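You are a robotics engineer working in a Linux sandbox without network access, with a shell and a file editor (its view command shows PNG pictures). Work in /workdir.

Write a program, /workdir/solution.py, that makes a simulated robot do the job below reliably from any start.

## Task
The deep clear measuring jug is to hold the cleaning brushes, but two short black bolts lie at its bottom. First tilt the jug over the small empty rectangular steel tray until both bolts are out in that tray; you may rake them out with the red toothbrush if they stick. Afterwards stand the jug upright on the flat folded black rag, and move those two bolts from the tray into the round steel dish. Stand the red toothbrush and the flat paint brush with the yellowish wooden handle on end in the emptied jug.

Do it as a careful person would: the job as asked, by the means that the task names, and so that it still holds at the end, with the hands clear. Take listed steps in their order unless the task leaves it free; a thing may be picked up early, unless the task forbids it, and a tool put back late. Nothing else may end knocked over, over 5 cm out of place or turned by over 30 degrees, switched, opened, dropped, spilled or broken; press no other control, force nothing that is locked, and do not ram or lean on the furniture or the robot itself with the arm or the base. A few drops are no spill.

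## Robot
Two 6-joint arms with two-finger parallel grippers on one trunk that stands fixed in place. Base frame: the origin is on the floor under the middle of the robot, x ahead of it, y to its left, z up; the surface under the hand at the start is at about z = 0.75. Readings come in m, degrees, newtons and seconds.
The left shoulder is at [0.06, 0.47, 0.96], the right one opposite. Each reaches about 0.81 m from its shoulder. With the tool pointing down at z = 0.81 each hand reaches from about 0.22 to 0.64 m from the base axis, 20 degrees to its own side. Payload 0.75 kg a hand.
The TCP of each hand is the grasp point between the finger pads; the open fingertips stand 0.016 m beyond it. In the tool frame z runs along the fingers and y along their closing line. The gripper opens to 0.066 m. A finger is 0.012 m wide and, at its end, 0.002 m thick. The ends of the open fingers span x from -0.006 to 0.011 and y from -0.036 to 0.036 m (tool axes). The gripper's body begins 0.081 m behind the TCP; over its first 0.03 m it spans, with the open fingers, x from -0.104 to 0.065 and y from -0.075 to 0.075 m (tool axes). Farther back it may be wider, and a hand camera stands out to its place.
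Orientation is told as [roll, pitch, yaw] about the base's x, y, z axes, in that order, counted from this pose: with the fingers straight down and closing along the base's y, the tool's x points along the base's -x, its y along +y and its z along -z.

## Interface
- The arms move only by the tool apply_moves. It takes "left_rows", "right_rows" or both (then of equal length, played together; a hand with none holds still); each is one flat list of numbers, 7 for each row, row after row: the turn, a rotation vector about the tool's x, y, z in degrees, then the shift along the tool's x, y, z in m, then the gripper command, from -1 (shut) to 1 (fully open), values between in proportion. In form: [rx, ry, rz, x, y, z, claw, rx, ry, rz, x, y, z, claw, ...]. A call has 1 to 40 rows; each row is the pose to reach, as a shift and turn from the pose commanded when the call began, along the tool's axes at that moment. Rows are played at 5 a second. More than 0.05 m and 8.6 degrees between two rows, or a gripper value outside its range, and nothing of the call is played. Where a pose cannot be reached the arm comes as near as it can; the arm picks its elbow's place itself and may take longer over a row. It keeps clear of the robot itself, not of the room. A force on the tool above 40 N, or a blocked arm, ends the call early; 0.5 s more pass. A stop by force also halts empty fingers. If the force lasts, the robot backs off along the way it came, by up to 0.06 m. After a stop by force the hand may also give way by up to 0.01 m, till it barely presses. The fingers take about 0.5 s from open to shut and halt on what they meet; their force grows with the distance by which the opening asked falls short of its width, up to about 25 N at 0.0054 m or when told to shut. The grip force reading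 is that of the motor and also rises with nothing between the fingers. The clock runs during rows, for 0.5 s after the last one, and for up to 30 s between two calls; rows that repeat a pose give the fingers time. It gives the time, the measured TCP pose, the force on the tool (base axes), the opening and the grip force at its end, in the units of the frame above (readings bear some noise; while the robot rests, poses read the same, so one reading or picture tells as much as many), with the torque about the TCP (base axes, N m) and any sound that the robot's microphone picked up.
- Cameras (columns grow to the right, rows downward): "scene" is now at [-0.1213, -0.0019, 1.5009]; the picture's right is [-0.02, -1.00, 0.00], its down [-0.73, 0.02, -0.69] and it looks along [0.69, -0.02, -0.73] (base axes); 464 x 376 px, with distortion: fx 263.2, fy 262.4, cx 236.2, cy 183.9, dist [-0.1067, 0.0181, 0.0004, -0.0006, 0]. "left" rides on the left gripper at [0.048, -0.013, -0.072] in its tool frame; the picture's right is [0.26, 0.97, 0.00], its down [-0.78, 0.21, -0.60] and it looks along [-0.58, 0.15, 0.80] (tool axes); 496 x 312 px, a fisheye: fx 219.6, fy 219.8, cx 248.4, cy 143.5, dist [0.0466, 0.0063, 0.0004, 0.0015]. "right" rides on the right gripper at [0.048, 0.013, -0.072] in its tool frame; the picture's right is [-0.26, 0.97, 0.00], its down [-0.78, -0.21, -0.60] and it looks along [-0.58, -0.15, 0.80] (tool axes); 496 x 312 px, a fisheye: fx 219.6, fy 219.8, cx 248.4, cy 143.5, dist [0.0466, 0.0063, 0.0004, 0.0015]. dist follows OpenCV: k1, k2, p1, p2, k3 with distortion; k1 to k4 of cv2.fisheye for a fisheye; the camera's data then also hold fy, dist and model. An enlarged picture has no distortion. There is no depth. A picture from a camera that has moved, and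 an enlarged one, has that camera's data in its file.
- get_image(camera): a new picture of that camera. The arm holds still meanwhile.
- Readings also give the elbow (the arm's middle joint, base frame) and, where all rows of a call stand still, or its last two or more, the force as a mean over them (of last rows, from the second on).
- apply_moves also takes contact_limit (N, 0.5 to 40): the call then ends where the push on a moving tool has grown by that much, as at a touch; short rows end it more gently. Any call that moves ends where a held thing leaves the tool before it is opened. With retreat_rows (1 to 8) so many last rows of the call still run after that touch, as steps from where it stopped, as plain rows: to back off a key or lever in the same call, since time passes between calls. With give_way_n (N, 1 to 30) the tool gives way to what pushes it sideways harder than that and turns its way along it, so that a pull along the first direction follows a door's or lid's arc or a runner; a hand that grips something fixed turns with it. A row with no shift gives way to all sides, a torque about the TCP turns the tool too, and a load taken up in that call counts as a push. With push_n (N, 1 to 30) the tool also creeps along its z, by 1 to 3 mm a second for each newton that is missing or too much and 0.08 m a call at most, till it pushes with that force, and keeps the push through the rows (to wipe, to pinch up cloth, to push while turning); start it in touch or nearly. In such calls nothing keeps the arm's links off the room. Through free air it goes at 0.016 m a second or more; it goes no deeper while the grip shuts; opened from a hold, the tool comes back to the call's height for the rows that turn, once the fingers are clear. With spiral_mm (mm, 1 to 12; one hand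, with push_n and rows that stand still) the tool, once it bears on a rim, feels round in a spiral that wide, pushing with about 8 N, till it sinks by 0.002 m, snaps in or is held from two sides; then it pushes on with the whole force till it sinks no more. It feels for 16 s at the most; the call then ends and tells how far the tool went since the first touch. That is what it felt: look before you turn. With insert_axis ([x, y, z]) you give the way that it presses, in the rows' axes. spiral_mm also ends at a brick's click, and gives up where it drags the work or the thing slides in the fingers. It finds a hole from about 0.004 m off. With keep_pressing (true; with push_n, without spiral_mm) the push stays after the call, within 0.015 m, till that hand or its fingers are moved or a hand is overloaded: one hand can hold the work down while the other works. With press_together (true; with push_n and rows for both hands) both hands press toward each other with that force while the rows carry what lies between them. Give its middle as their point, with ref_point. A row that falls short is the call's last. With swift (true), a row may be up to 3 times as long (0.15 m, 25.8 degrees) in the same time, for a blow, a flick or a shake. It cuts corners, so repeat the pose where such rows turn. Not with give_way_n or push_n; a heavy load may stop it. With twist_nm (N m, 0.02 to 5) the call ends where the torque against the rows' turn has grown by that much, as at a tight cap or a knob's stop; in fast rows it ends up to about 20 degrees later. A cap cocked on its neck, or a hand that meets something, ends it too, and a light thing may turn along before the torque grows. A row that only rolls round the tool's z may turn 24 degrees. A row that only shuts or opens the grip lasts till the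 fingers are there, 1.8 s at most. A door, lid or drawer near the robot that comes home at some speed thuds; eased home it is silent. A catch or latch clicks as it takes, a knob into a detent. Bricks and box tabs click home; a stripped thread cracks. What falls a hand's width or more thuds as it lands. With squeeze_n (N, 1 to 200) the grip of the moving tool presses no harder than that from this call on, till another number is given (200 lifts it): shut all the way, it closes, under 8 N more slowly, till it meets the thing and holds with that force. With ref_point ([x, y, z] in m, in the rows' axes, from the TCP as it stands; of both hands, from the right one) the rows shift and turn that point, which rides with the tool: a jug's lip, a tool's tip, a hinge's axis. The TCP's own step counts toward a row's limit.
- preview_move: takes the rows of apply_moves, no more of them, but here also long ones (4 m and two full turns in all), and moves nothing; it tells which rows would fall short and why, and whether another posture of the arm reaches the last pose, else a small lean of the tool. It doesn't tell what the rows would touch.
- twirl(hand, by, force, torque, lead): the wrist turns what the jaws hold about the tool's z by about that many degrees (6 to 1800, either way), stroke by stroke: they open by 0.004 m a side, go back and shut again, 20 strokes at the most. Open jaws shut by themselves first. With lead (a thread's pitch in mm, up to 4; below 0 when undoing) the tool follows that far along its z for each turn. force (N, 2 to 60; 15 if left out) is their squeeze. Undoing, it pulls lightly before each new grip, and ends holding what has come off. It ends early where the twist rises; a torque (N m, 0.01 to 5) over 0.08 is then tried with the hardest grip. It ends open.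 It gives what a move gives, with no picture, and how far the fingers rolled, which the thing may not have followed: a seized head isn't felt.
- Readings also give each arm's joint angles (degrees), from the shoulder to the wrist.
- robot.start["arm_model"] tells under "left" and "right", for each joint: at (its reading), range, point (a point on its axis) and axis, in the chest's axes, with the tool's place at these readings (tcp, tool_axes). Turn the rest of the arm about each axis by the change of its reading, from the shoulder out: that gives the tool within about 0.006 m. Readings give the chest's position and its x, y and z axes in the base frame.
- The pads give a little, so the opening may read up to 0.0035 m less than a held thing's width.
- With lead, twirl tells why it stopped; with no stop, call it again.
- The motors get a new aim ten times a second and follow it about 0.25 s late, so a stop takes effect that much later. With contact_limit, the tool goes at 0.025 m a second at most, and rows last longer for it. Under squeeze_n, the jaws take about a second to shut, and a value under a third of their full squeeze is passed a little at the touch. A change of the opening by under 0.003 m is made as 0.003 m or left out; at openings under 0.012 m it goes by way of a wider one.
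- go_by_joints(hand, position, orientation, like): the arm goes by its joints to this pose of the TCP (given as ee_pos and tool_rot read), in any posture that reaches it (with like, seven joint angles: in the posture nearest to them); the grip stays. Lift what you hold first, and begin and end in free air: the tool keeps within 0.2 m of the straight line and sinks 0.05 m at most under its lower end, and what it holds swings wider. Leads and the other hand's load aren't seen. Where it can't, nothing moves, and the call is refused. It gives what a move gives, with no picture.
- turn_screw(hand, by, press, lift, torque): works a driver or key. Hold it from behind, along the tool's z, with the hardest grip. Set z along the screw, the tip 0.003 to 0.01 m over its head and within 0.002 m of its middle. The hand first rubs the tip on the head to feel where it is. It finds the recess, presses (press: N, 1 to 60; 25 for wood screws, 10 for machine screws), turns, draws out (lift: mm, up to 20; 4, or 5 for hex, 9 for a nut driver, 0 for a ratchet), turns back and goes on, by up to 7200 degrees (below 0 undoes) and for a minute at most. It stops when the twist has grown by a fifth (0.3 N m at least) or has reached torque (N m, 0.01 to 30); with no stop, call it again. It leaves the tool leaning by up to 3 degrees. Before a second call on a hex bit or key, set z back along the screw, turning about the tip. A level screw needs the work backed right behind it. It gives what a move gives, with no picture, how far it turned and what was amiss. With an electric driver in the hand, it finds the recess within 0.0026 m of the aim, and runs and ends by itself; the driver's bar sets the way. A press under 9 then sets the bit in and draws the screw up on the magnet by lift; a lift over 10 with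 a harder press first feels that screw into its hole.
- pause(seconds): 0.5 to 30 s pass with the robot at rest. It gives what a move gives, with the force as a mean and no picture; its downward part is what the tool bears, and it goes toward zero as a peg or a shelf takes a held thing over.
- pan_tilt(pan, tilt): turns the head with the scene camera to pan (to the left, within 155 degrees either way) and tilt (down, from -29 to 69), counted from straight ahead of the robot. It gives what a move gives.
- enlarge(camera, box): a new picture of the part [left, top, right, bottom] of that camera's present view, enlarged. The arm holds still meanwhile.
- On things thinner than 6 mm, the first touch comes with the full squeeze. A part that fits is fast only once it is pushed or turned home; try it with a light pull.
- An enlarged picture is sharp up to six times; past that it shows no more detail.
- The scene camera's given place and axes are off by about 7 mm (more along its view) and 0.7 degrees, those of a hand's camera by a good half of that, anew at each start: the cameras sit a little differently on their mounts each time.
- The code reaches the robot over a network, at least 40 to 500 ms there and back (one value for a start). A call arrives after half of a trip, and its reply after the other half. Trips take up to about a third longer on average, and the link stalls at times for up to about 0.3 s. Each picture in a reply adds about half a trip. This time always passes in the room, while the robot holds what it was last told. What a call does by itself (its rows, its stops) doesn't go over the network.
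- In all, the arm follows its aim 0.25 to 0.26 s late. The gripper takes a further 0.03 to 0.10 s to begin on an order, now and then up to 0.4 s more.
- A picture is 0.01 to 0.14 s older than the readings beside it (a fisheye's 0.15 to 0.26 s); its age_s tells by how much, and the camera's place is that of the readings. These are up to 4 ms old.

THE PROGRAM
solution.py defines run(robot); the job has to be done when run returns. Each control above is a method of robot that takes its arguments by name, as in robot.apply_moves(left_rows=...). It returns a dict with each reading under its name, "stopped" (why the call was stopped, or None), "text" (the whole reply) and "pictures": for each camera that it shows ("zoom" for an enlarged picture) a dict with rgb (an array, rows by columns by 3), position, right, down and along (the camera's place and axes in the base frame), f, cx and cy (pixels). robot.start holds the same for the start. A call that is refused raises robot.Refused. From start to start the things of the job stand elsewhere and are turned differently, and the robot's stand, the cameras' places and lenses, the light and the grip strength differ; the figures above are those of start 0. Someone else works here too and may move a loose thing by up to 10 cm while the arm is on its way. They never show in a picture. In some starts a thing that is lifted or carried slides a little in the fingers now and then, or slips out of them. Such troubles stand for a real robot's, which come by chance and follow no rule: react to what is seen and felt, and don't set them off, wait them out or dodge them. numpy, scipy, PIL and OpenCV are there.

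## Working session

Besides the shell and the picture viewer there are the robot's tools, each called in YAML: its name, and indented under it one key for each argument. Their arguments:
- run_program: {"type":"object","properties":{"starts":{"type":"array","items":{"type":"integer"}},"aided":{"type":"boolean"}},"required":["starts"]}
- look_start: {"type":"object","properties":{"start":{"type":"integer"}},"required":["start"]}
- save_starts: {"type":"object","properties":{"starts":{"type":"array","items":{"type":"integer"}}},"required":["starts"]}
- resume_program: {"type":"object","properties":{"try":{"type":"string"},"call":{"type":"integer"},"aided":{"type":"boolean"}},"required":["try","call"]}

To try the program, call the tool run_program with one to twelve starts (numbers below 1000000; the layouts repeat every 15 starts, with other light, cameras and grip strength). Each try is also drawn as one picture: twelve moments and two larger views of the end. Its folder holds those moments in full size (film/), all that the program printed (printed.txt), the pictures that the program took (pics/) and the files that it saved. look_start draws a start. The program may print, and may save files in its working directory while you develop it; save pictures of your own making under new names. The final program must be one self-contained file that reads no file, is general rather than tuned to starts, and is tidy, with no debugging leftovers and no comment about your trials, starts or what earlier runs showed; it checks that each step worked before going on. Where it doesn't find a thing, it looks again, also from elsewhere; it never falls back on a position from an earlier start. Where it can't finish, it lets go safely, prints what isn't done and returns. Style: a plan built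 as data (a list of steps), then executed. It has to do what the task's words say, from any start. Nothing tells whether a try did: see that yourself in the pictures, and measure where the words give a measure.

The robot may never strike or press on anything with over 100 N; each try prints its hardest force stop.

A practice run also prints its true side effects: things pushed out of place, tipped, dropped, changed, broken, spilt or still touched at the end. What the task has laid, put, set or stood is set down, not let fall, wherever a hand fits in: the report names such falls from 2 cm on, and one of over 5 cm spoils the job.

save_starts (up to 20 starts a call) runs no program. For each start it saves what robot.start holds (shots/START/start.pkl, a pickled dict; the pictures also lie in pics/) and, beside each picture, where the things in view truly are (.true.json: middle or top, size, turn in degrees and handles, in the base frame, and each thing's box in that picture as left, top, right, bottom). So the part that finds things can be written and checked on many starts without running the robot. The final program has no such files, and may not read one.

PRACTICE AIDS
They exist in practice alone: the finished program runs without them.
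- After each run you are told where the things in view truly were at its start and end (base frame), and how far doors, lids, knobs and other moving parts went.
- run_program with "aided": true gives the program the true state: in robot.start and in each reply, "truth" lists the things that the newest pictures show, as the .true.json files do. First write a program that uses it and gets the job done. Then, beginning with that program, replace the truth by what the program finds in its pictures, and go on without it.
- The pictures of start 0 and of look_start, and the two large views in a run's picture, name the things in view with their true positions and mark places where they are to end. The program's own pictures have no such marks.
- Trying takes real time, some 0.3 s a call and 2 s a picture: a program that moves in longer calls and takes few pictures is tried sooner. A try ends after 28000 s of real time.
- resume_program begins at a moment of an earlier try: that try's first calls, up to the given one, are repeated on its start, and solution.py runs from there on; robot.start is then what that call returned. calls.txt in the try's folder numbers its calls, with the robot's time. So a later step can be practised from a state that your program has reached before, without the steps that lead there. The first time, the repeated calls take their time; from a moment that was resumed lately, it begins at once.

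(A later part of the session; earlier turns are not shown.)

```bash
cd /workdir && cat src/27_shapes.py src/30_arm.py src/50_rig.py
```

```text
# ---------------------------------------------------------------- solid shapes, as clouds of points

BEAM_FRONT, BEAM_TOP = 0.187, 0.84          # the beam that carries the arms
POST, POST_RADIUS = (0.06, 0.47), 0.115     # the foot of the left arm on it; the right one stands opposite
TIP = np.array([0.0045, 0.0, 0.016])        # between the fingertips, in tool axes


def loft(sections, spacing):
    """Points on the skin that joins outlines given in mm, each with its height."""
    rings = [np.c_[outline, np.full(len(outline), z)] for outline, z in sections]

    def between(a, b):
        return np.linspace(a, b, int(np.linalg.norm(b - a, axis=-1).max() / spacing) + 2)

    skin = np.concatenate([between(a, b) for a, b in zip(rings, rings[1:])])
    points = np.concatenate([between(skin[:, k - 1], skin[:, k]).reshape(-1, 3) for k in range(skin.shape[1])])
    return 1e-3 * points[np.unique(np.round(points / spacing), axis=0, return_index=True)[1]]


def square(x0, x1, y0, y1):
    return np.array([[x0, y0], [x1, y0], [x1, y1], [x0, y1]], float)


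def block(x0, x1, y0, y1, z0, z1, spacing):
    return loft([(square(x0, x1, y0, y1), z) for z in (z0, z1)], spacing)


# height, x range, and inner and outer face of a finger
FINGER = loft([(square(*outline), z) for z, *outline in (
    (16, -1, 10, 0, 2), (0, -7, 12, 1.4, 9), (-20, -15, 17, 3, 18), (-40, -24, 21, 4.8, 27),
    (-52, -27, 28, 5.8, 28), (-75, -20, 20, 7.7, 28))], 4)
HAND_BODY = (block(-22, 22, -76, 76, -73, -100, 10), block(20, 66, -26, 26, -70, -105, 10),
             block(-115, -20, -22, 22, -92, -138, 10), block(-40, 40, -40, 40, -100, -235, 16))
HAND_CORNERS = np.concatenate(HAND_BODY)[ConvexHull(np.concatenate(HAND_BODY)).vertices]


def hand_parts(opening):
    return [(FINGER + [0, opening / 2, 0]) * [1, side, 1] for side in (-1, 1)] + list(HAND_BODY)


def hand_outline(opening):
    return np.concatenate(hand_parts(opening))


JUG_HANDLE = np.r_[block(-90, -58, -10, 10, 129, 139, 3), block(-101, -90, -10, 10, 25, 135, 3)]
JUG_CONTENTS = loft([(ring(48, 16), 3), (ring(72, 16), 170)], 60)       # the space that standing brushes may take
SOLIDS = {
    "jug": np.r_[loft([(ring(50), 0), (ring(58), 130), (JUG_RIM, 144.5)], 3), JUG_HANDLE],
    "tray": loft([(rounded_box(*size), z) for z, *size in (
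        (3, 115, 76, 12), (8, 120, 81, 16), (33, 128, 90, 24), (33, 140.5, 102.5, 35))], 2),
    "dish": loft([(ring(58), 12), (ring(71), 38), (ring(75), 41)], 3),
    "rag": loft([(np.array(RAG_OUTLINE[:6]), z) for z in (0, 14)], 4),
    "toothbrush": np.r_[block(-82, 53, -5, 5, 0, 9, 3), block(53, 81, -6, 6, 0, 15, 3)],
    "paint brush": np.r_[block(-75, 0, -8, 8, 0, 9, 3), block(0, 76, -14, 14, 0, 9, 3)],
    "bolt": np.r_[block(-11.5, 6, -3.5, 3.5, 0, 8, 2), block(6, 11.5, -5.5, 5.5, 0, 11, 2)]}


def off_robot(points):
    """How far the points stay from the beam and from the feet of the arms."""
    x, y, z = points.T
    return min(np.maximum(x - BEAM_FRONT, z - BEAM_TOP).min(), np.hypot(x - POST[0], abs(y) - POST[1]).min() - POST_RADIUS)


class Room:
    """Tells how far points are from the robot and from things, given as pairs of a name and a pose."""

    def __init__(self, things):
        self.tree = KDTree(np.concatenate([np.zeros((1, 3))] + [pose(SOLIDS[name]) for name, pose in things]))

    def clearance(self, points, enough=0.015):
        return min(off_robot(points), enough, self.tree.query(points, distance_upper_bound=enough)[0].min())


def rests_on(name, pose, points, inset=0.0):
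    """Which of the points lie over the floor of the tray, the dish or the rag, at least so far from its edge."""
    corners = np.array(FLOORS[name][0], np.float32)
    local = 1e3 * pose.inverse()(points)[..., :2]
    inside = [cv2.pointPolygonTest(corners, (x, y), True) >= 1e3 * inset for x, y in local.reshape(-1, 2)]
    return np.reshape(inside, local.shape[:-1])


# ---------------------------------------------------------------- arms

JOINTS = [0, 1, 3, 4, 5, 6]                 # the readings that belong to real joints
FULL_OPENING = 0.066
CRUISE = TABLE + 0.19                       # above this height a hand clears all things


class Linkage:
    """Kinematics of one arm: a waist, two links in a plane and a ball wrist."""

    def __init__(self, model, chest):
        point = np.array(model["point"], float)
        self.sense = float(np.sign(model["axis"][0][2]))
        self.shoulder = np.array(chest) + point[1]
        upper = point[3] - point[1]
        self.upper = np.linalg.norm(upper)
        self.fore = np.linalg.norm(point[5] - point[3])
        self.hand = np.linalg.norm(np.array(model["tcp"]) - point[5])
        outward = upper @ heading(self.sense * model["at"][0])
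        self.kink = math.degrees(math.atan2(outward, upper[2])) - model["at"][1]
        self.low, self.high = np.array(model["range"], float)[JOINTS].T

    def joints_at(self, q):
        """Elbow, wrist and the pose of the tool."""
        plane = about_z(self.sense * q[0])
        elbow = self.shoulder + self.upper * (plane @ about_y(q[1] + self.kink))[:, 2]
        fore = plane @ about_y(q[1] + q[2])
        wrist = elbow + self.fore * fore[:, 2]
        R = fore @ about_z(self.sense * q[3]) @ about_y(q[4]) @ about_z(self.sense * q[5])
        return elbow, wrist, Pose(wrist + self.hand * R[:, 2], R)

    def forward(self, q):
        return self.joints_at(q)[2]

    def place_wrist(self, wrist):
        """The first three joints; out of reach, the elbow is straight."""
        x, y, z = (wrist - self.shoulder).T
        cosine = (x * x + y * y + z * z - self.upper ** 2 - self.fore ** 2) / (2 * self.upper * self.fore)
        bend = np.arccos(np.clip(cosine, -1, 1))
        lift = np.arctan2(np.hypot(x, y), z) - np.arctan2(self.fore * np.sin(bend), self.upper + self.fore * np.cos(bend))
        return np.degrees([self.sense * np.arctan2(y, x), lift, bend]).T + [0, -self.kink, self.kink]

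    def drawn_in(self, wrist):
        """The level shift that brings the wrist within reach."""
        way = wrist - self.shoulder
        room = math.sqrt(max((0.99 * (self.upper + self.fore)) ** 2 - way[2] ** 2, 0.0))
        return min(0.0, room - math.hypot(*way[:2])) * heading(bearing(way))

    def inverse(self, pose):
        """Joint angles with the wrist bent downward."""
        axes = pose.R.reshape(-1, 3, 3)
        q = self.place_wrist(pose.p.reshape(-1, 3) - self.hand * axes[..., 2])
        fore = Rotation.from_euler("ZY", np.c_[self.sense * q[:, 0], q[:, 1] + q[:, 2]], degrees=True).as_matrix()
        M = np.swapaxes(fore, 1, 2) @ axes
        wrist = np.degrees([self.sense * np.arctan2(M[:, 1, 2], M[:, 0, 2]), np.arccos(np.clip(M[:, 2, 2], -1, 1)),
                            self.sense * np.arctan2(M[:, 2, 1], -M[:, 2, 0])])
        return np.c_[q, wrist.T].reshape(*pose.p.shape[:-1], 6)


class Arm:
    """Moves one arm in calibrated coordinates and keeps track of what it was told."""

    def __init__(self, rig, name):
        self.rig, self.name = rig, name
        self.links = Linkage(rig.reading["arm_model"][name], rig.reading["chest position"])
        self.errors = np.zeros(15)          # joint zeros, base place, camera place, camera turn
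        self.rest = Pose(self.links.shoulder + [0.2, -0.16 * self.links.sense, 0.14], aim(-35 * self.links.sense))
        self.claw = 1.0
        self.way = np.array([0, 0.45, 0.45, 0, 0, 0])       # the way in which each joint last turned
        self.trim = 0.0                     # the lag of the joints beyond the usual, as last measured
        self.told = self.likely_order()
        self.dead_ends = []                 # poses from which the arm would go no further

    @property
    def read_pose(self):
        reading = self.rig.reading
        R = Rotation.from_euler("xyz", reading[self.name + "_tool_rot"], degrees=True).as_matrix()
        return Pose(reading[self.name + "_ee_pos"], R @ aim(0))

    @property
    def angles(self):
        return np.array(self.rig.reading[self.name + "_joint angles"], float)[JOINTS]

    @property
    def opening(self):
        return self.rig.reading[self.name + "_gripper_width"]

    @property
    def pose(self):
        return self.corrected(self.angles, self.read_pose, self.errors)

    def corrected(self, angles, read, errors):
        """Where the tool really is at these readings."""
        change = self.links.forward(angles + errors[:6]) @ self.links.forward(angles).inverse()
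        return (change @ read).shifted(errors[6:9] * 1e-3)

    def camera_pose(self, angles, read, given, errors):
        """Where the hand camera really is, from the pose given with its picture."""
        mount = read.inverse() @ given
        mount = Pose(mount.p + errors[9:12] * 1e-3, turn(errors[12:15]) @ mount.R)
        return self.corrected(angles, read, errors) @ mount

    def solve(self, pose):
        """Joint readings at which the tool really has this pose."""
        return self.links.inverse(pose.shifted(-self.errors[6:9] * 1e-3)) - self.errors[:6]

    def slack(self, chains):
        """Degrees left to a joint's limit or to a straight joint along chains of poses; below zero if out of reach."""
        q, links = self.solve(chains), self.links
        left = np.minimum(q - links.low, links.high - q)
        left[..., 2] = np.minimum(left[..., 2], 2 * (q[..., 2] - links.kink - 14))
        left[..., 4] = np.minimum(left[..., 4], q[..., 4] - 15)
        jumps = np.abs(np.diff(q, axis=-2)).max((-1, -2), initial=0)
        return np.where(jumps > 60, -90.0, left.min((-1, -2)))

    def gets_stuck(self, pose):
        return any(distance < 0.03 and angle < 12 for distance, angle in map(pose.gap, self.dead_ends))

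    def angles_for(self, pose):
        q = self.solve(pose)
        if q[2] + self.errors[2] < self.links.kink + 3:
            raise Trouble(f"the {self.name} hand cannot reach {pose.p.round(2)}")
        return q

    def forearm(self, pose):
        """Points on the middle line of the forearm with the tool at this pose."""
        elbow, wrist, _ = self.links.joints_at(self.links.inverse(pose))
        return np.linspace(wrist, elbow, 12)

    def lead(self, q, way):
        """Degrees by which the order has to be ahead of the soft joints, for their load and for their friction."""
        _, wrist, tool = self.links.joints_at(q)
        lever = span((wrist + tool.p) / 2, self.links.shoulder) - 0.45
        friction = np.array([0.11, 0.92 + 1.4 * lever, 0.35, 0.08, 0.16, 0.14])
        return [0, -1.2 - 2.8 * lever, -0.4, 0, 0, 0] + way * friction

    def likely_order(self):
        """The order under which the arm would rest where it is."""
        q = self.links.inverse(self.read_pose)
        return self.links.forward(q + self.lead(q, self.way))

    def play(self, orders):
        """Sends poses as rows. Raises Trouble if the robot stops on the way."""
        for first in range(0, len(orders), 40):
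            part = orders[first:first + 40]
            back = self.told.inverse()
            rows = [[*turn_vector((back @ o).R), *(back @ o).p, self.claw] for o in part]
            reply = self.rig.call("apply_moves", **{self.name + "_rows": np.ravel(rows).tolist()})
            self.told = part[-1]
            if reply["stopped"]:
                self.told, self.way = self.read_pose, np.array([0, 1, 1, 0, 0, 0])
                raise Trouble(f"the {self.name} arm was stopped: {reply['stopped']}")
            if "out of reach" in reply["text"] or self.told.gap(self.read_pose)[0] > 0.055:
                self.told = self.likely_order()
                self.dead_ends.append(self.pose)
                raise Trouble(f"the {self.name} arm fell short of its aim")

    def run_through(self, orders, speed, spin):
        """Plays a chain of poses at so many m and degrees a row, with a soft start and end."""
        chain = [self.told, *orders]
        gaps = np.array([a.gap(b) for a, b in zip(chain, chain[1:])])
        marks = np.r_[0.0, np.cumsum(np.maximum(gaps[:, 0] / speed, gaps[:, 1] / spin) + 1e-6)]
        count = int(marks[-1] + 2) if marks[-1] > 1 else 1
        steps = np.minimum(1.0, 0.5 * np.minimum(np.arange(count) + 1, count - np.arange(count)))
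        rows = []
        for mark in np.cumsum(steps) * marks[-1] / steps.sum():
            k = min(np.searchsorted(marks, mark), len(chain) - 1)
            rows.append(chain[k - 1].toward(chain[k], (mark - marks[k - 1]) / (marks[k] - marks[k - 1])))
        self.play(rows + rows[-1:])

    def follow(self, poses, speed=0.012, spin=5.0):
        """Moves the tool through the poses. A joint's slack is taken up before it turns round."""
        joints, orders = [self.angles_for(pose) for pose in in_steps([self.pose, *poses])], []
        for ends in zip(joints, joints[1:]):
            self.way = np.clip(self.way + (ends[1] - ends[0]) / 0.06, -1, 1)
            orders += [self.links.forward(q + self.lead(q, self.way) + self.trim) for q in ends]
        self.run_through(orders, speed, spin)

    def nudge(self, target):
        """A short, exact move from free air: the lag that the joints show now is allowed for."""
        q = self.solve(self.pose)
        self.trim = np.clip(self.links.inverse(self.told) - q - self.lead(q, self.way), -2.5, 2.5)
        self.follow([target])

    def settle(self, target, within=0.0015, tries=4):
        """Nudges the tool until it rests at the target."""
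        for _ in range(tries):
            distance, angle = self.pose.gap(target)
            if distance < within and angle < 1.2:
                break
            self.nudge(target)

    def touch_down(self, target):
        """Lowers the tool to the target. If a surface stops it short of that, it eases off till it barely touches."""
        self.nudge(target)
        short = self.pose.p[2] - target.p[2]
        if short > 0.001:
            self.follow([self.pose.raised(0.001), target.raised(short + 0.0008)])

    def lifted(self, pose, floor, outline):
        """The pose raised until the outline is over the floor, and drawn in as far as reach demands."""
        pose = pose.raised(max(0.0, floor - pose(outline)[:, 2].min()))
        return pose.shifted(self.links.drawn_in(pose.p - self.links.hand * pose.R[:, 2] - self.errors[6:9] * 1e-3))

    def route(self, target, floor, outline):
        """Poses that lead up over the floor, across by turning each wrist joint evenly, and down to the target."""
        links, ends = self.links, [self.lifted(pose, floor, outline) for pose in (self.pose, target)]
        start, end = (self.angles_for(pose) for pose in ends)
        first, last = links.joints_at(start)[1], links.joints_at(end)[1]
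        across = []
        for share in np.linspace(0, 1, 25):
            wrist, q = first + share * (last - first), start + share * (end - start)
            for _ in range(4):
                q[:3] = links.place_wrist(wrist + links.drawn_in(wrist))
                pose = links.forward(q + self.errors[:6]).shifted(self.errors[6:9] * 1e-3)
                wrist = wrist + UP * max(0.0, floor - pose(outline)[:, 2].min())
            across.append(pose)
        return [*across, target]

    def sweep(self, route, speed, spin):
        self.trim = 0.0
        self.follow(route, speed, spin)

    def travel(self, target):
        """Takes the empty hand to the target, over all things."""
        self.sweep(self.route(target, CRUISE, hand_outline(self.opening)), 0.045, 8.0)

    def set_opening(self, width):
        last, self.claw = self.claw, float(np.clip(2 * width / FULL_OPENING - 1, -1, 1))
        if self.claw != last:
            self.play([self.told] * 3)


# ---------------------------------------------------------------- the robot as a whole

JOINT_BOX = 0.04 * np.array(list(itertools.product((-1, 1), repeat=3)))


class Rig:
    """Both arms and the three cameras, in one calibrated frame."""

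    def __init__(self, robot):
        self.robot = robot
        self.reading = dict(robot.start)
        self.arms = {name: Arm(self, name) for name in HANDS}
        self.head_error = np.zeros(6)
        self.wide = {name: View(robot.start["pictures"][name]) for name in ("scene", *HANDS)}
        self.mounts = {name: self.arms[name].read_pose.inverse() @ self.wide[name].pose for name in HANDS}

    def call(self, control, **arguments):
        try:
            reply = getattr(self.robot, control)(**arguments)
        except self.robot.Refused as refusal:
            raise Trouble(f"{control} was refused: {refusal}") from refusal
        self.reading.update(reply)
        return reply

    def picture(self, camera, box=None):
        if box is None:
            return self.call("get_image", camera=camera)["pictures"][camera]
        return self.call("enlarge", camera=camera, box=box)["pictures"]["zoom"]

    def eye(self, camera, given=None):
        """The calibrated pose of a camera."""
        if camera == "scene":
            return adjusted(given or self.wide[camera].pose, self.head_error)
        arm = self.arms[camera]
        return arm.camera_pose(arm.angles, arm.read_pose, arm.read_pose @ self.mounts[camera], arm.errors)

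    def look(self, camera, points=None):
        """A calibrated view: the whole picture, or an enlargement that holds the points."""
        box = None
        if points is not None:
            box = View(self.wide[camera].picture, self.eye(camera)).box(points)
        if box and camera != "scene" and max(box[2] - box[0], box[3] - box[1]) > 280:
            box = None
        view = View(self.picture(camera, box), self.eye(camera))
        for arm in self.arms.values():
            parts = [arm.pose(part) for part in hand_parts(arm.opening)]
            if camera == "scene":
                joints = [arm.links.shoulder, *arm.links.joints_at(arm.angles)[:2]]
                parts += [np.r_[a + JOINT_BOX, b + JOINT_BOX] for a, b in zip(joints, joints[1:])]
            for part in parts if camera == "scene" else parts[:2] * (camera == arm.name):
                view.hide(part)
        return view

    def is_parked(self, arm):
        return arm.pose.gap(arm.rest)[0] < 0.03

    def use(self, working):
        """Takes the empty hands out of the head camera's way, except for the one that is to work."""
        for arm in self.arms.values():
            if arm is not working and not self.is_parked(arm):
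                arm.travel(arm.rest)

    def peek(self, points, ray=-UP, floor=CRUISE):
        """Brings a hand to where it sees the points between its open fingers, as nearly along the ray as it can."""
        sights = np.array([aim(azimuth, slant, spin) for slant in (0, 15, 30, 45) for azimuth in range(0, 360, 30)
                           for spin in range(0, 360, 20)])
        rays, options = sights[..., 2], []
        for arm in self.arms.values():
            mount = self.mounts[arm.name].p
            axes = sights @ about_y(40) @ turn([-math.copysign(9, mount[1]), 0, 0])
            lowest = (axes @ hand_outline(FULL_OPENING)[::7].T)[:, 2].min(1)
            camera = axes @ mount
            distances = (floor - points[:, 2].mean() + camera[:, 2] - lowest) / -rays[:, 2]
            poses = Pose(points.mean(0) - distances[:, None] * rays - camera, axes)
            merits = 3 * rays @ ray + 0.3 * comfort(arm, poses[:, None]) + 0.05 * axes[:, :, 2] @ arm.pose.R[:, 2]
            options.append((merits.max(), arm, poses[merits.argmax()]))
        merit, arm, pose = max(options, key=lambda option: option[0])
        if merit == -np.inf:
            raise Trouble(f"no hand can look at {points.mean(0).round(2)}")
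        self.use(arm)
        arm.set_opening(FULL_OPENING)
        arm.travel(pose)
        return arm

    def survey(self):
        """Enlarged head views that together cover the bench."""
        x0, x1, y0, y1 = BENCH
        xs, ys = (x0, 0.5, x1), np.linspace(y0, y1, 4)
        return [self.look("scene", [[x, y, TABLE] for x in xs[i:i + 2] for y in ys[j:j + 2]])
                for i in range(2) for j in range(3)]

    def calibration_shots(self, name, stations):
        arm, shots = self.arms[name], []
        sense = arm.links.sense
        for x, y, z, azimuth, lean in stations:
            arm.travel(Pose([x, y * sense, z], aim(azimuth * sense, lean)))
            self.call("pause", seconds=0.5)
            shots.append(Shot(arm, arm.angles, arm.read_pose, View(self.picture(name))))
        self.use(None)
        return shots

    def calibrate(self):
        """Measures the errors of arms and cameras. Returns the survey in the calibrated frame."""
        self.call("pan_tilt", pan=0.0, tilt=55.0)
        self.use(None)
        self.wide["scene"] = View(self.picture("scene"))
        views, shots = self.survey(), []
        for stations in CALIBRATION_STATIONS:
            for name in HANDS:
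                shots += self.calibration_shots(name, stations)
            shifts = {name: find_camera_shift([s for s in shots if s.arm.name == name], arm.opening)
                      for name, arm in self.arms.items()}
            head_error, errors, support = calibrate(views, shots, shifts)
            if all(sum(n >= 30 for n, s in zip(support, shots) if s.arm.name == name) >= 3 for name in HANDS):
                self.head_error = head_error
                for name, arm in self.arms.items():
                    arm.errors = errors[name]
                return [View(view.picture, self.eye("scene")) for view in views]
        raise Trouble("the hand cameras do not recognise the bench")


# x, y, z, azimuth and lean of the right hand; mirrored for the left. The second set is a reserve.
CALIBRATION_STATIONS = (
    ((0.52, -0.30, 0.97, 30, 5), (0.42, -0.20, 0.97, 100, 10), (0.30, -0.05, 0.97, 20, 0),
     (0.36, -0.12, 0.98, 170, -15), (0.33, -0.22, 0.97, 60, -20)),
    ((0.45, -0.10, 0.98, 40, 0), (0.55, -0.40, 0.98, 70, 0), (0.30, -0.15, 0.97, 0, 0),
     (0.40, -0.25, 0.98, 130, 0)))
```

```bash
cd /workdir && cat src/20_views.py src/25_things.py
```

```text
# ---------------------------------------------------------------- pictures

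class Grid:
    """A level raster: rows run along x, columns along y."""

    def __init__(self, bounds, step):
        self.step = step
        self.xs = np.arange(bounds[0], bounds[1], step)
        self.ys = np.arange(bounds[2], bounds[3], step)
        self.shape = (len(self.xs), len(self.ys))

    @classmethod
    def around(cls, centre, radius, step):
        return cls((centre[0] - radius, centre[0] + radius, centre[1] - radius, centre[1] + radius), step)

    def points(self, z):
        x, y = np.meshgrid(self.xs, self.ys, indexing="ij")
        return np.stack([x, y, np.full_like(x, z)], -1)

    def place(self, row, column):
        return np.stack([self.xs[0] + row * self.step, self.ys[0] + column * self.step], -1)


class View:
    """A picture with the pose of its camera; `free` marks the pixels that show the room."""

    def __init__(self, picture, pose=None):
        self.picture = picture
        self.rgb = np.ascontiguousarray(picture["rgb"])
        axes = np.array([picture[k] for k in ("right", "down", "along")], float).T
        self.pose = pose or Pose(picture["position"], Rotation.from_matrix(axes).as_matrix())
        self.focal = np.array([picture["f"], picture.get("fy", picture["f"])], float)
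        self.centre = np.array([picture["cx"], picture["cy"]], float)
        self.lens = picture.get("model")
        self.free = np.zeros(self.rgb.shape[:2], np.uint8)
        self.free[2:-2, 2:-2] = 1
        if self.lens == "fisheye":
            v, u = np.indices(self.free.shape)
            self.free[np.hypot(u - self.centre[0], v - self.centre[1]) > 0.48 * self.free.shape[1]] = 0

    @property
    def log_grey(self):
        return np.log(self.rgb.mean(2, dtype=np.float32) + 8)

    def colours(self):
        """Brightness, redness, the yellow of wood, and edges; not a number where the room is hidden."""
        red, green, blue = np.moveaxis(np.log(self.rgb.astype(np.float32) + 12), -1, 0)
        grey = (red + green + blue) / 3
        yellow = green - blue - np.median((green - blue)[self.free > 0])
        edges = np.log(blur(np.hypot(*np.gradient(blur(grey, 0.7))), 1.0) + 0.008)
        colours = np.dstack([grey, blur(red - green, 0.7), blur(np.minimum(np.minimum(yellow, 0.3), 1.1 - yellow), 0.8), edges])
        colours[self.free == 0] = np.nan
        return colours

    def project(self, points):
        x, y, z = np.moveaxis((np.asarray(points, float) - self.pose.p) @ self.pose.R, -1, 0)
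        if self.lens == "fisheye":
            r = np.hypot(x, y) + 1e-12
            t = np.arctan2(r, z)
            gain = t * np.polyval([*self.picture["dist"][::-1], 1.0], t * t) / r
            u, v = gain * x, gain * y
        else:
            u, v = x / np.maximum(z, 1e-3), y / np.maximum(z, 1e-3)
            if self.lens:
                k1, k2, p1, p2, k3 = self.picture["dist"]
                r2 = u * u + v * v
                gain = np.polyval([k3, k2, k1, 1.0], r2)
                u, v = (u * gain + 2 * p1 * u * v + p2 * (r2 + 2 * u * u),
                        v * gain + 2 * p2 * u * v + p1 * (r2 + 2 * v * v))
        return np.stack([u, v], -1) * self.focal + self.centre

    def hide(self, points):
        """Marks the pixels behind a convex body as unknown."""
        ahead = points[(points - self.pose.p) @ self.pose.R[:, 2] > 0.01]
        if len(ahead) > 2:
            hull = cv2.convexHull(np.clip(self.project(ahead), -9000, 9000).astype(np.int32))
            cv2.fillConvexPoly(self.free, hull, 0)
            cv2.polylines(self.free, [hull], True, 0, 5)

    def without(self, points):
        view = View(self.picture, self.pose)
        view.free = self.free.copy()
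        view.hide(points)
        return view

    def shows(self, points):
        return pick_pixels(self.free, self.project(points), cv2.INTER_NEAREST) > 0

    def flatten(self, image, grid, z):
        """The image as seen from above on the level z, and where that is known."""
        pixels = self.project(grid.points(z))
        return pick_pixels(image, pixels), pick_pixels(self.free, pixels, cv2.INTER_NEAREST)

    def box(self, points):
        """The part of this picture that holds the points, or None if they lie outside it."""
        pixels = self.project(points).reshape(-1, 2)
        size = np.array(self.free.shape[::-1])
        low, high = np.clip(pixels.min(0), 0, size - 1), np.clip(pixels.max(0), 0, size - 1)
        return [int(v) for v in (*low, *np.ceil(high))] if (high - low).min() > 8 else None


def pick_pixels(image, pixels, how=cv2.INTER_LINEAR, border=0):
    """Values of an image at an array of pixel positions."""
    shape = pixels.shape[:-1]
    flat = np.clip(pixels, -1e4, 1e4).astype(np.float32).reshape(-1, shape[-1] if shape else 1, 2)
    return cv2.remap(image, flat, None, how, borderValue=(border,) * 4).reshape(shape + image.shape[2:])


def blur(image, sigma):
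    return cv2.GaussianBlur(image, (0, 0), sigma)


def blur_within(image, mask, sigma):
    return blur(image * mask, sigma) / (blur(mask, sigma) + 1e-6)


def disc(radius):
    return cv2.getStructuringElement(cv2.MORPH_ELLIPSE, (2 * radius + 1, 2 * radius + 1))


def meet_level(origin, rays, z=TABLE):
    return origin + rays * ((z - origin[2]) / rays[..., 2])[..., None]


def mosaic(views, step=0.001):
    """Joins views from one place into one that looks straight down on the bench."""
    grid, eye = Grid((BENCH[0], BENCH[1] + 0.1, *BENCH[2:]), step), views[0].pose.p
    total, weight = 0.0, 1e-6
    for view in views:
        inside = view.flatten(cv2.distanceTransform(view.free, cv2.DIST_L2, 3), grid, TABLE)[0][..., None]
        total, weight = total + inside * view.flatten(view.rgb, grid, TABLE)[0], weight + inside
    joined = View(dict(rgb=(total / weight).astype(np.uint8), position=eye, right=[0, 1, 0], down=[1, 0, 0],
                       along=-UP, f=(eye[2] - TABLE) / step, cx=(eye[1] - grid.ys[0]) / step,
                       cy=(eye[0] - grid.xs[0]) / step))
    joined.free &= weight[..., 0] > 1
    return joined


# ---------------------------------------------------------------- what the things look like

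# Each probe compares a colour measure at one point of a thing with that at two points beside it.
Probes = namedtuple("Probes", "points tint full weight")
BRIGHT, RED, WOOD, EDGE, DARK, PALE = range(6)
TINTS = np.r_[np.eye(4), -np.eye(4)[[BRIGHT, WOOD]]].astype(np.float32)


def probes(here, sides, z, tint, full, weight):
    """Probes at points given in mm, with the offsets of their two neighbours."""
    here = np.array(here, float)
    flat = np.stack([here, here + sides[0], here + sides[1]], 1)
    ones = np.ones(len(here))
    return Probes(np.dstack([flat, z * np.ones(flat.shape[:2])]) * 1e-3, (ones * tint).astype(int),
                  ones * full, ones * weight / len(here))


def loop_probes(corners, count, offsets, *rest):
    """Probes round an anticlockwise outline; the three offsets count outward from it."""
    closed = np.array([*corners, corners[0]], float)
    marks = np.r_[0, np.cumsum(np.linalg.norm(np.diff(closed, axis=0), axis=1))]
    at = (np.arange(count) + 0.5) * marks[-1] / count
    here, ahead, behind = (np.stack([np.interp(at + d, marks, c) for c in closed.T], 1) for d in (0, 1, -1))
    out = unit(ahead - behind)[:, ::-1] * [1, -1]
    return probes(here + offsets[0] * out, [(o - offsets[0]) * out for o in offsets[1:]], *rest)


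def bar_probes(start, end, width, *rest):
    """Probes along the x axis that look to both sides of it."""
    return probes([[x, 0] for x in np.linspace(start, end, 5)], ([0, width], [0, -width]), *rest)


def joined(*parts, share=1.0):
    whole = Probes(*(np.concatenate(field) for field in zip(*parts)))
    return whole._replace(weight=share * whole.weight / whole.weight.sum())


def ring(radius, count=72):
    angles = np.linspace(0, 2 * np.pi, count, endpoint=False)
    return np.reshape(radius, (-1, 1)) * np.stack([np.cos(angles), np.sin(angles)], 1)


def mirrored(*side):
    """The anticlockwise outline of a thing with this half width at each x."""
    return [(x, -y) for x, y in side] + list(side[::-1])


def rounded_box(half_x, half_y, radius):
    arc = ring(radius, 32) @ about_z(5.6)[:2, :2].T
    return arc + np.sign(arc) * [half_x - radius, half_y - radius]


# The jug's x axis points to its spout, that of a brush to its bristles, that of the rag to its wide part.
JUG_HEIGHT, JUG_FLOOR, JUG_LIP = 0.1445, 0.003, np.array([0.0702, 0.0, 0.1445])
JUG_RIM = ring(58.8 + 11.4 * np.exp(-(wrap(np.arange(0, 360, 5)) / 17.5) ** 2))
RAG_OUTLINE = ((-33, 3), (-30, 24), (-97, 53), (-137, 25), (-97, -22), (-44, -26), (-31, -44), (5, -47),
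               (38, -64), (76, -58), (96, -38), (130, -13), (138, 27), (126, 63), (58, 61))
RAG_MIDDLE = np.array([0.057, 0.0, 0.0])
BRUSHES = {"toothbrush": (-0.082, 0.081), "paint brush": (-0.075, 0.076)}       # x of the two ends
BRUSH_MIDDLE = 0.0045                       # the height of a brush's middle line
# the outline and the height of what other things can rest on
FLOORS = {"tray": (rounded_box(120, 81, 16), 0.002), "dish": (ring(58), 0.012), "rag": (RAG_OUTLINE, 0.006),
          "jug": (ring(48), JUG_FLOOR)}


def scale_probes():
    """Probes on the red strokes and figures of the jug's scale."""
    heights = np.array([19.5, 35, 51, 65.5, 80, 93.5, 107, 120])[:, None]
    strokes, figures = ((50 + 0.06 * heights) * heading(azimuth)[:2] for azimuth in (71.3, 102))
    return joined(probes(strokes, (0, 0), heights + [0, 4, -4], RED, 0.08, 1),
                  probes(strokes, (0, 6 * heading(-19)[:2]), heights + [0, 4, 0], RED, 0.08, 1),
                  probes(figures[1::2], (0, 0), heights[1::2] + [0, 8, -8], RED, 0.08, 0.5), share=1.2)


def bolt_probes(angle):
    """Probes on a bolt whose axis makes this angle with the line of sight, in the plane across that line."""
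    cosine, sine = heading(angle)[:2]
    ys = np.array([0, 2, 3.5, 3.6, 5, 5.8])
    shank, head = (cosine * np.sqrt(np.maximum(radius ** 2 - ys ** 2, 0)) for radius in (3.5, 5.8))
    tip = np.minimum(6.5 * sine - head, np.where(ys <= 3.5, -11.5 * sine - shank, np.inf))
    outline = mirrored(*zip(tip, ys), *zip((11.5 * sine + head)[::-1], ys[::-1]))
    return joined(loop_probes(outline, 40, (-1.2, 1.2, 2.0), 0, DARK, 0.4, 4),
                  bar_probes(-9 * sine, 4 * sine, 8, 0, DARK, 0.6, 1), bar_probes(-9 * sine, 2 * sine, 8, 0, EDGE, 0.7, 1))


STANDING_ENOUGH = 0.45                      # the least score of a brush that is seen in the jug
BOLT_ASPECTS = np.array([bolt_probes(angle).points for angle in range(91)])
BOLT_PROBES, BOLT_PITCH, BOLT_ENOUGH = bolt_probes(90), 0.0015, 0.7
# a bolt's middle and axis as it lies on its side and as it stands on its head
BOLT_STANCES = (lying(0, 0, 0, 0.006), Pose([0, 0, 0.0115], about_y(90)))


# probes, the yaws worth trying, the step of the search and the least score of a find
Kind = namedtuple("Kind", "probes yaws step enough")
KINDS = {
    "jug": Kind(joined(loop_probes(JUG_RIM, 60, (0, -2.5, 2.5), 144.5, BRIGHT, 0.06, 2),
                       loop_probes(JUG_RIM, 30, (0, -5, 5), 144.5, EDGE, 0.4, 1),
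                       loop_probes(ring(48), 20, (0, -3, 3), 3, BRIGHT, 0.04, 0.8), scale_probes()),
                np.arange(0, 360, 24), 0.0015, 0.23),
    "tray": Kind(joined(loop_probes(rounded_box(140.5, 102.5, 35), 40, (-3, 4, 7), 33, BRIGHT, 0.3, 2),
                        loop_probes(rounded_box(140.5, 102.5, 35), 20, (-6, -15, -17), 33, BRIGHT, 0.3, 1)),
                 np.arange(-88, 90, 4), 0.003, 0.62),
    "dish": Kind(joined(loop_probes(ring(73.5), 48, (0, -8, 7), 40, EDGE, 0.5, 4),
                        loop_probes(ring(35), 12, (0, 60, 60), 12, BRIGHT, 0.3, 1)),
                 np.zeros(1), 0.0015, 0.5),
    "rag": Kind(joined(loop_probes(RAG_OUTLINE, 50, (-5, 7, 7), 6, DARK, 0.5, 1)), np.arange(0, 360, 6), 0.004, 0.6),
    "toothbrush": Kind(joined(bar_probes(-60, -30, 10, 7, RED, 0.35, 2),
                              loop_probes(mirrored((-64, 5.3), (-26, 5.3)), 16, (-1.5, 2, 2), 6, RED, 0.6, 2),
                              bar_probes(-15, 45, 9, 7, RED, 0.07, 1), bar_probes(-15, 45, 8, 7, BRIGHT, 0.2, 1),
                              bar_probes(-15, 45, 4.5, 7, RED, 0.1, 0.7),
                              probes([[46, 0]], ([16, 0], [26, 0]), 7, BRIGHT, 0.3, 0.5)),
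                       np.arange(0, 360, 5), 0.002, 0.56),
    "paint brush": Kind(joined(bar_probes(-36, -4, 10.5, 7, WOOD, 0.12, 0.7), bar_probes(46, 66, 22, 7, WOOD, 0.12, 0.7),
                               loop_probes(mirrored((-45, 8), (-8, 5.5), (13, 12.5)), 28, (-1.5, 2, 2), 7, WOOD, 0.2, 4),
                               loop_probes(mirrored((-45, 8), (-8, 5.5), (13, 12.5), (39, 13)), 20, (-1.5, 2, 2), 7, BRIGHT, 0.3, 1.5),
                               bar_probes(19, 36, 17, 8, BRIGHT, 0.3, 1),
                               probes([[18, 5], [18, -5], [34, 6], [34, -6]], ([-24, 0], [28, 0]), 9, PALE, 0.1, 2),
                               probes([[-51, 0], [-58, 0], [-65, 0]], ([25, 0], [25, 0]), 8, PALE, 0.12, 1),
                               probes([[-41, 3], [-41, -3], [9, 6], [9, -6]], [[[-8, 0]] * 2 + [[8, 0]] * 2] * 2, 9, WOOD, 0.12, 2)),
                        np.arange(0, 360, 5), 0.002, 0.56)}


# ---------------------------------------------------------------- finding them

Bolt = namedtuple("Bolt", "score pose stance")


def vote(samples, full):
    """What probes say from their three samples in a view, up to one; not a number where they are hidden."""
    return np.maximum(np.tanh((samples[0] - np.maximum(samples[1], samples[2])) / full), -0.3)


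def votes(view, model, places, axes):
    points = model.points.reshape(-1, 3 * len(model.tint), 3) @ np.swapaxes(axes, 1, 2) + places[:, None]
    colours = pick_pixels(view.colours, view.project(points), border=np.nan).reshape(len(places), -1, 3, 4)
    return vote(np.einsum("pnkc,nc->kpn", colours, TINTS[model.tint]), model.full)


def likeness(views, model, places, axes):
    """The sum of what speaks for a thing at each of many poses."""
    return sum(np.nan_to_num(votes(view, model, places, axes)) @ model.weight for view in views)


def rating(views, model, pose, least_share=0.7):
    """How well the best view shows a thing at the pose, up to one. A part of it may be hidden."""
    cast = [votes(view, model, pose.p[None], pose.R[None])[0] for view in views]
    return max(np.nan_to_num(said) @ model.weight / max(np.isfinite(said) @ model.weight, least_share) for said in cast)


def share_seen(views, model, pose):
    return max(view.shows(pose(model.points)).all(1) @ model.weight for view in views)


def refine(score, pose, shift, swing, about=np.zeros(3), first=1000, caution=0.0):
    """The pose nearby with the best score, a function of places and axes.

    Shift and swing give the doubt along and about the pose's own axes, in m and degrees. Caution is
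    what a change by that much has to gain.
    """
    chance = np.random.default_rng(0)
    free = np.r_[shift, swing] > 0
    doubt = np.r_[shift, swing][free]
    middle, spread = np.zeros(free.sum()), np.diag(doubt ** 2)

    def placed(changes):
        full = np.zeros((len(changes), 6))
        full[:, free] = changes
        turns = Rotation.from_rotvec(full[:, 3:], degrees=True).as_matrix()
        return pose(full[:, :3] + about - turns @ about), pose.R @ turns

    best = middle[None]
    for share in (1, 2, 3, 4, 4, 4):
        changes = np.r_[best, chance.multivariate_normal(middle, spread, first // share)]
        best = changes[np.argsort(caution * ((changes / doubt) ** 2).sum(1) - score(*placed(changes)))[:12]]
        middle, spread = best.mean(0), 1.5 * np.cov(best.T) + 0.05 * spread
    return Pose(*placed(best[:1]))[0]


def score_map(views, kind, grid, z, yaws):
    """For each cell of the grid the best likeness of an upright thing there."""
    level = np.ptp(kind.probes.points[..., 2], axis=1) == 0
    model, step = Probes(*(field[level] for field in kind.probes)), grid.step
    edge = int(np.abs(model.points[..., :2]).max() * 1.5 / step) + 1
    wide = Grid((grid.xs[0] - edge * step, grid.xs[-1] + (edge + 0.5) * step,
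                 grid.ys[0] - edge * step, grid.ys[-1] + (edge + 0.5) * step), step)
    keys = list(zip(model.points[:, 0, 2], model.tint))
    flats = [{(height, tint): pick_pixels(view.colours @ TINTS[tint], view.project(wide.points(z + height)), border=np.nan)
              for height, tint in set(keys)} for view in views]
    rows, columns = grid.shape
    best = np.full(grid.shape, -1.0, np.float32)
    for yaw in yaws:
        cells = np.round((model.points @ about_z(yaw).T)[..., :2] / step).astype(int) + edge
        total = np.zeros(grid.shape, np.float32)
        for flat, (key, three, full, weight) in itertools.product(flats, zip(keys, cells, model.full, model.weight)):
            said = vote([flat[key][i:i + rows, j:j + columns] for i, j in three], np.float32(full))
            total += np.float32(weight) * np.where(said == said, said, 0)
        best = np.maximum(best, total)
    return best


def peaks(scores, count, apart):
    """Row and column of the highest scores that lie more than so many cells apart."""
    scores = scores.copy()
    for _ in range(count):
        row, column = np.unravel_index(scores.argmax(), scores.shape)
        scores[max(row - apart, 0):row + apart + 1, max(column - apart, 0):column + apart + 1] = -1.0
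        yield row, column


def search(views, name, grid, z=TABLE, yaw=0.0, swing=180.0, count=3):
    """The likeliest pose of an upright thing within the grid and within the swing from a yaw."""
    kind = KINDS[name]
    scores = score_map(views, kind, grid, z, yaw + kind.yaws[np.abs(wrap(kind.yaws)) <= swing])
    has_yaw = len(kind.yaws) > 1
    turns = np.array([about_z(yaw + by) for by in (np.arange(-swing, swing, 2) if has_yaw else [0])])
    score, found = functools.partial(likeness, views, kind.probes), []
    for row, column in peaks(scores, count, 4):
        place = at_height(grid.place(row, column), z)
        axes = turns[score(np.tile(place, (len(turns), 1)), turns).argmax()]
        found.append(refine(score, Pose(place, axes), (grid.step, grid.step, 0), (0, 0, 2.5 * has_yaw)))
    found = stacked(found)
    return found[score(found.p, found.R).argmax()]


def bolt_likeness(view, stance, places, axes):
    """How well the view shows a bolt in this stance at each of many poses, up to one."""
    bolts = Pose(places, axes) @ stance
    sight, axis = unit(bolts.p - view.pose.p), bolts.R[..., 0]
    across = unit(np.cross(sight, axis))
    angles = np.round(np.degrees(np.arccos(np.minimum(np.abs((sight * axis).sum(1)), 1)))).astype(int)
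    model = BOLT_PROBES._replace(points=BOLT_ASPECTS[angles])
    return likeness([view], model, bolts.p, np.stack([np.cross(across, sight), across, sight], -1))


def thread_seen(view, bolt):
    """Up to one if the shank shows the stripes of a thread, which a shadow or a stain lacks."""
    along = np.arange(-0.0105, 0.0045, 0.00025)
    lines = np.linspace(-0.002, 0.002, 5)[:, None, None] * unit(np.cross(bolt.p - view.pose.p, bolt.R[:, 0]))
    grey = pick_pixels(view.log_grey, view.project(bolt.p + along[:, None] * bolt.R[:, 0] + lines))
    stripes = (grey - cv2.blur(grey, (9, 1))) * np.hanning(len(along))
    waves = np.exp(2j * np.pi * along[:, None] / (BOLT_PITCH * np.array([1.0, 0.8, 1.3])))
    strength = 4 * np.abs(stripes @ waves).mean(0) / len(along)
    return math.tanh(max(0.0, strength[0] - strength[1:].mean()) / 0.012)


def dark_spots(view, grid, z):
    """How much darker than their surroundings patches of a bolt's width are; zero where that is unknown."""
    grey, known = view.flatten(view.log_grey, grid, z + 0.006)
    grey = blur(np.where(known > 0, grey, np.float32(0)), 0.0007 / grid.step)
    return blur(known * cv2.morphologyEx(grey, cv2.MORPH_BLACKHAT, disc(round(0.009 / grid.step))), 0.002 / grid.step)


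def fit_bolt(view, place, stance):
    """The bolt in this stance that fits the view best near the place."""
    score = functools.partial(bolt_likeness, view, stance)
    shifts, yaws = np.arange(-0.009, 0.01, 0.002), range(0, 360, 15) if stance.tilt < 1 else [0]
    places = place + [[dx, dy, 0.0] for dx in shifts for dy in shifts]
    tries = Pose(np.repeat(places, len(yaws), 0), np.tile([about_z(yaw) for yaw in yaws], (len(places), 1, 1)))
    pose = refine(score, tries[score(tries.p, tries.R).argmax()], (0.001, 0.001, 0), (0, 0, 8), first=200)
    return Bolt(score(pose.p[None], pose.R[None])[0] + 0.35 * thread_seen(view, pose @ stance), pose, stance)


def bolts_apart(*pair):
    one, other = ((bolt.pose @ bolt.stance)(np.linspace([-0.008, 0, 0], [0.009, 0, 0], 9)) for bolt in pair)
    return np.linalg.norm(one[:, None] - other, axis=-1).min() > 0.0055


def find_bolts(view, grid, z, allowed=True):
    """What may be bolts on the level z."""
    spots = dark_spots(view, grid, z) * allowed
    return [fit_bolt(view, at_height(grid.place(*cell), z), stance) for cell in peaks(spots, 6, round(0.009 / grid.step))
            if spots[cell] > 0.12 for stance in BOLT_STANCES]


def sure_bolts(candidates):
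    """The clear and distinct ones among the candidates, the clearest first."""
    bolts = []
    for bolt in sorted(candidates, key=lambda bolt: -bolt.score):
        if bolt.score >= BOLT_ENOUGH and all(bolts_apart(bolt, other) for other in bolts):
            bolts.append(bolt)
    return bolts


def facing(view, places, axes):
    """Places and axes of brushes on these middle lines that have their upper side turned to the camera."""
    along = axes[..., 0]
    across = unit(np.cross(view.pose.p - places, along))
    up = np.cross(along, across)
    return places - BRUSH_MIDDLE * up, np.stack([along, across, up], -1)


def find_standing(views, name, jug):
    """The pose of a brush on its bristles in the jug that fits the views best, and how well the best one shows it."""
    def scores(places, axes):
        return np.array([likeness([view], KINDS[name].probes, *facing(view, places, axes)) for view in views])

    chance, count = np.random.default_rng(0), 20000
    feet, tops = (jug(np.c_[radius * np.sqrt(chance.random((count, 1))) * unit(chance.normal(size=(count, 2))),
                            np.full(count, z)]) for radius, z in ((0.045, JUG_FLOOR), (0.075, JUG_HEIGHT)))
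    down = unit(feet - tops)
    across = unit(np.cross([1.0, 0.0, 0.0], down))
    lines = Pose(feet - BRUSHES[name][1] * down, np.stack([down, across, np.cross(down, across)], -1))
    line = lines[scores(lines.p, lines.R).sum(0).argmax()]
    line = refine(lambda *poses: scores(*poses).sum(0), line, (0.002, 0.002, 0.002), (0, 2, 2), caution=0.005)
    each = scores(line.p[None], line.R[None])
    return Pose(*facing(views[each.argmax()], line.p, line.R)), each.max()
```

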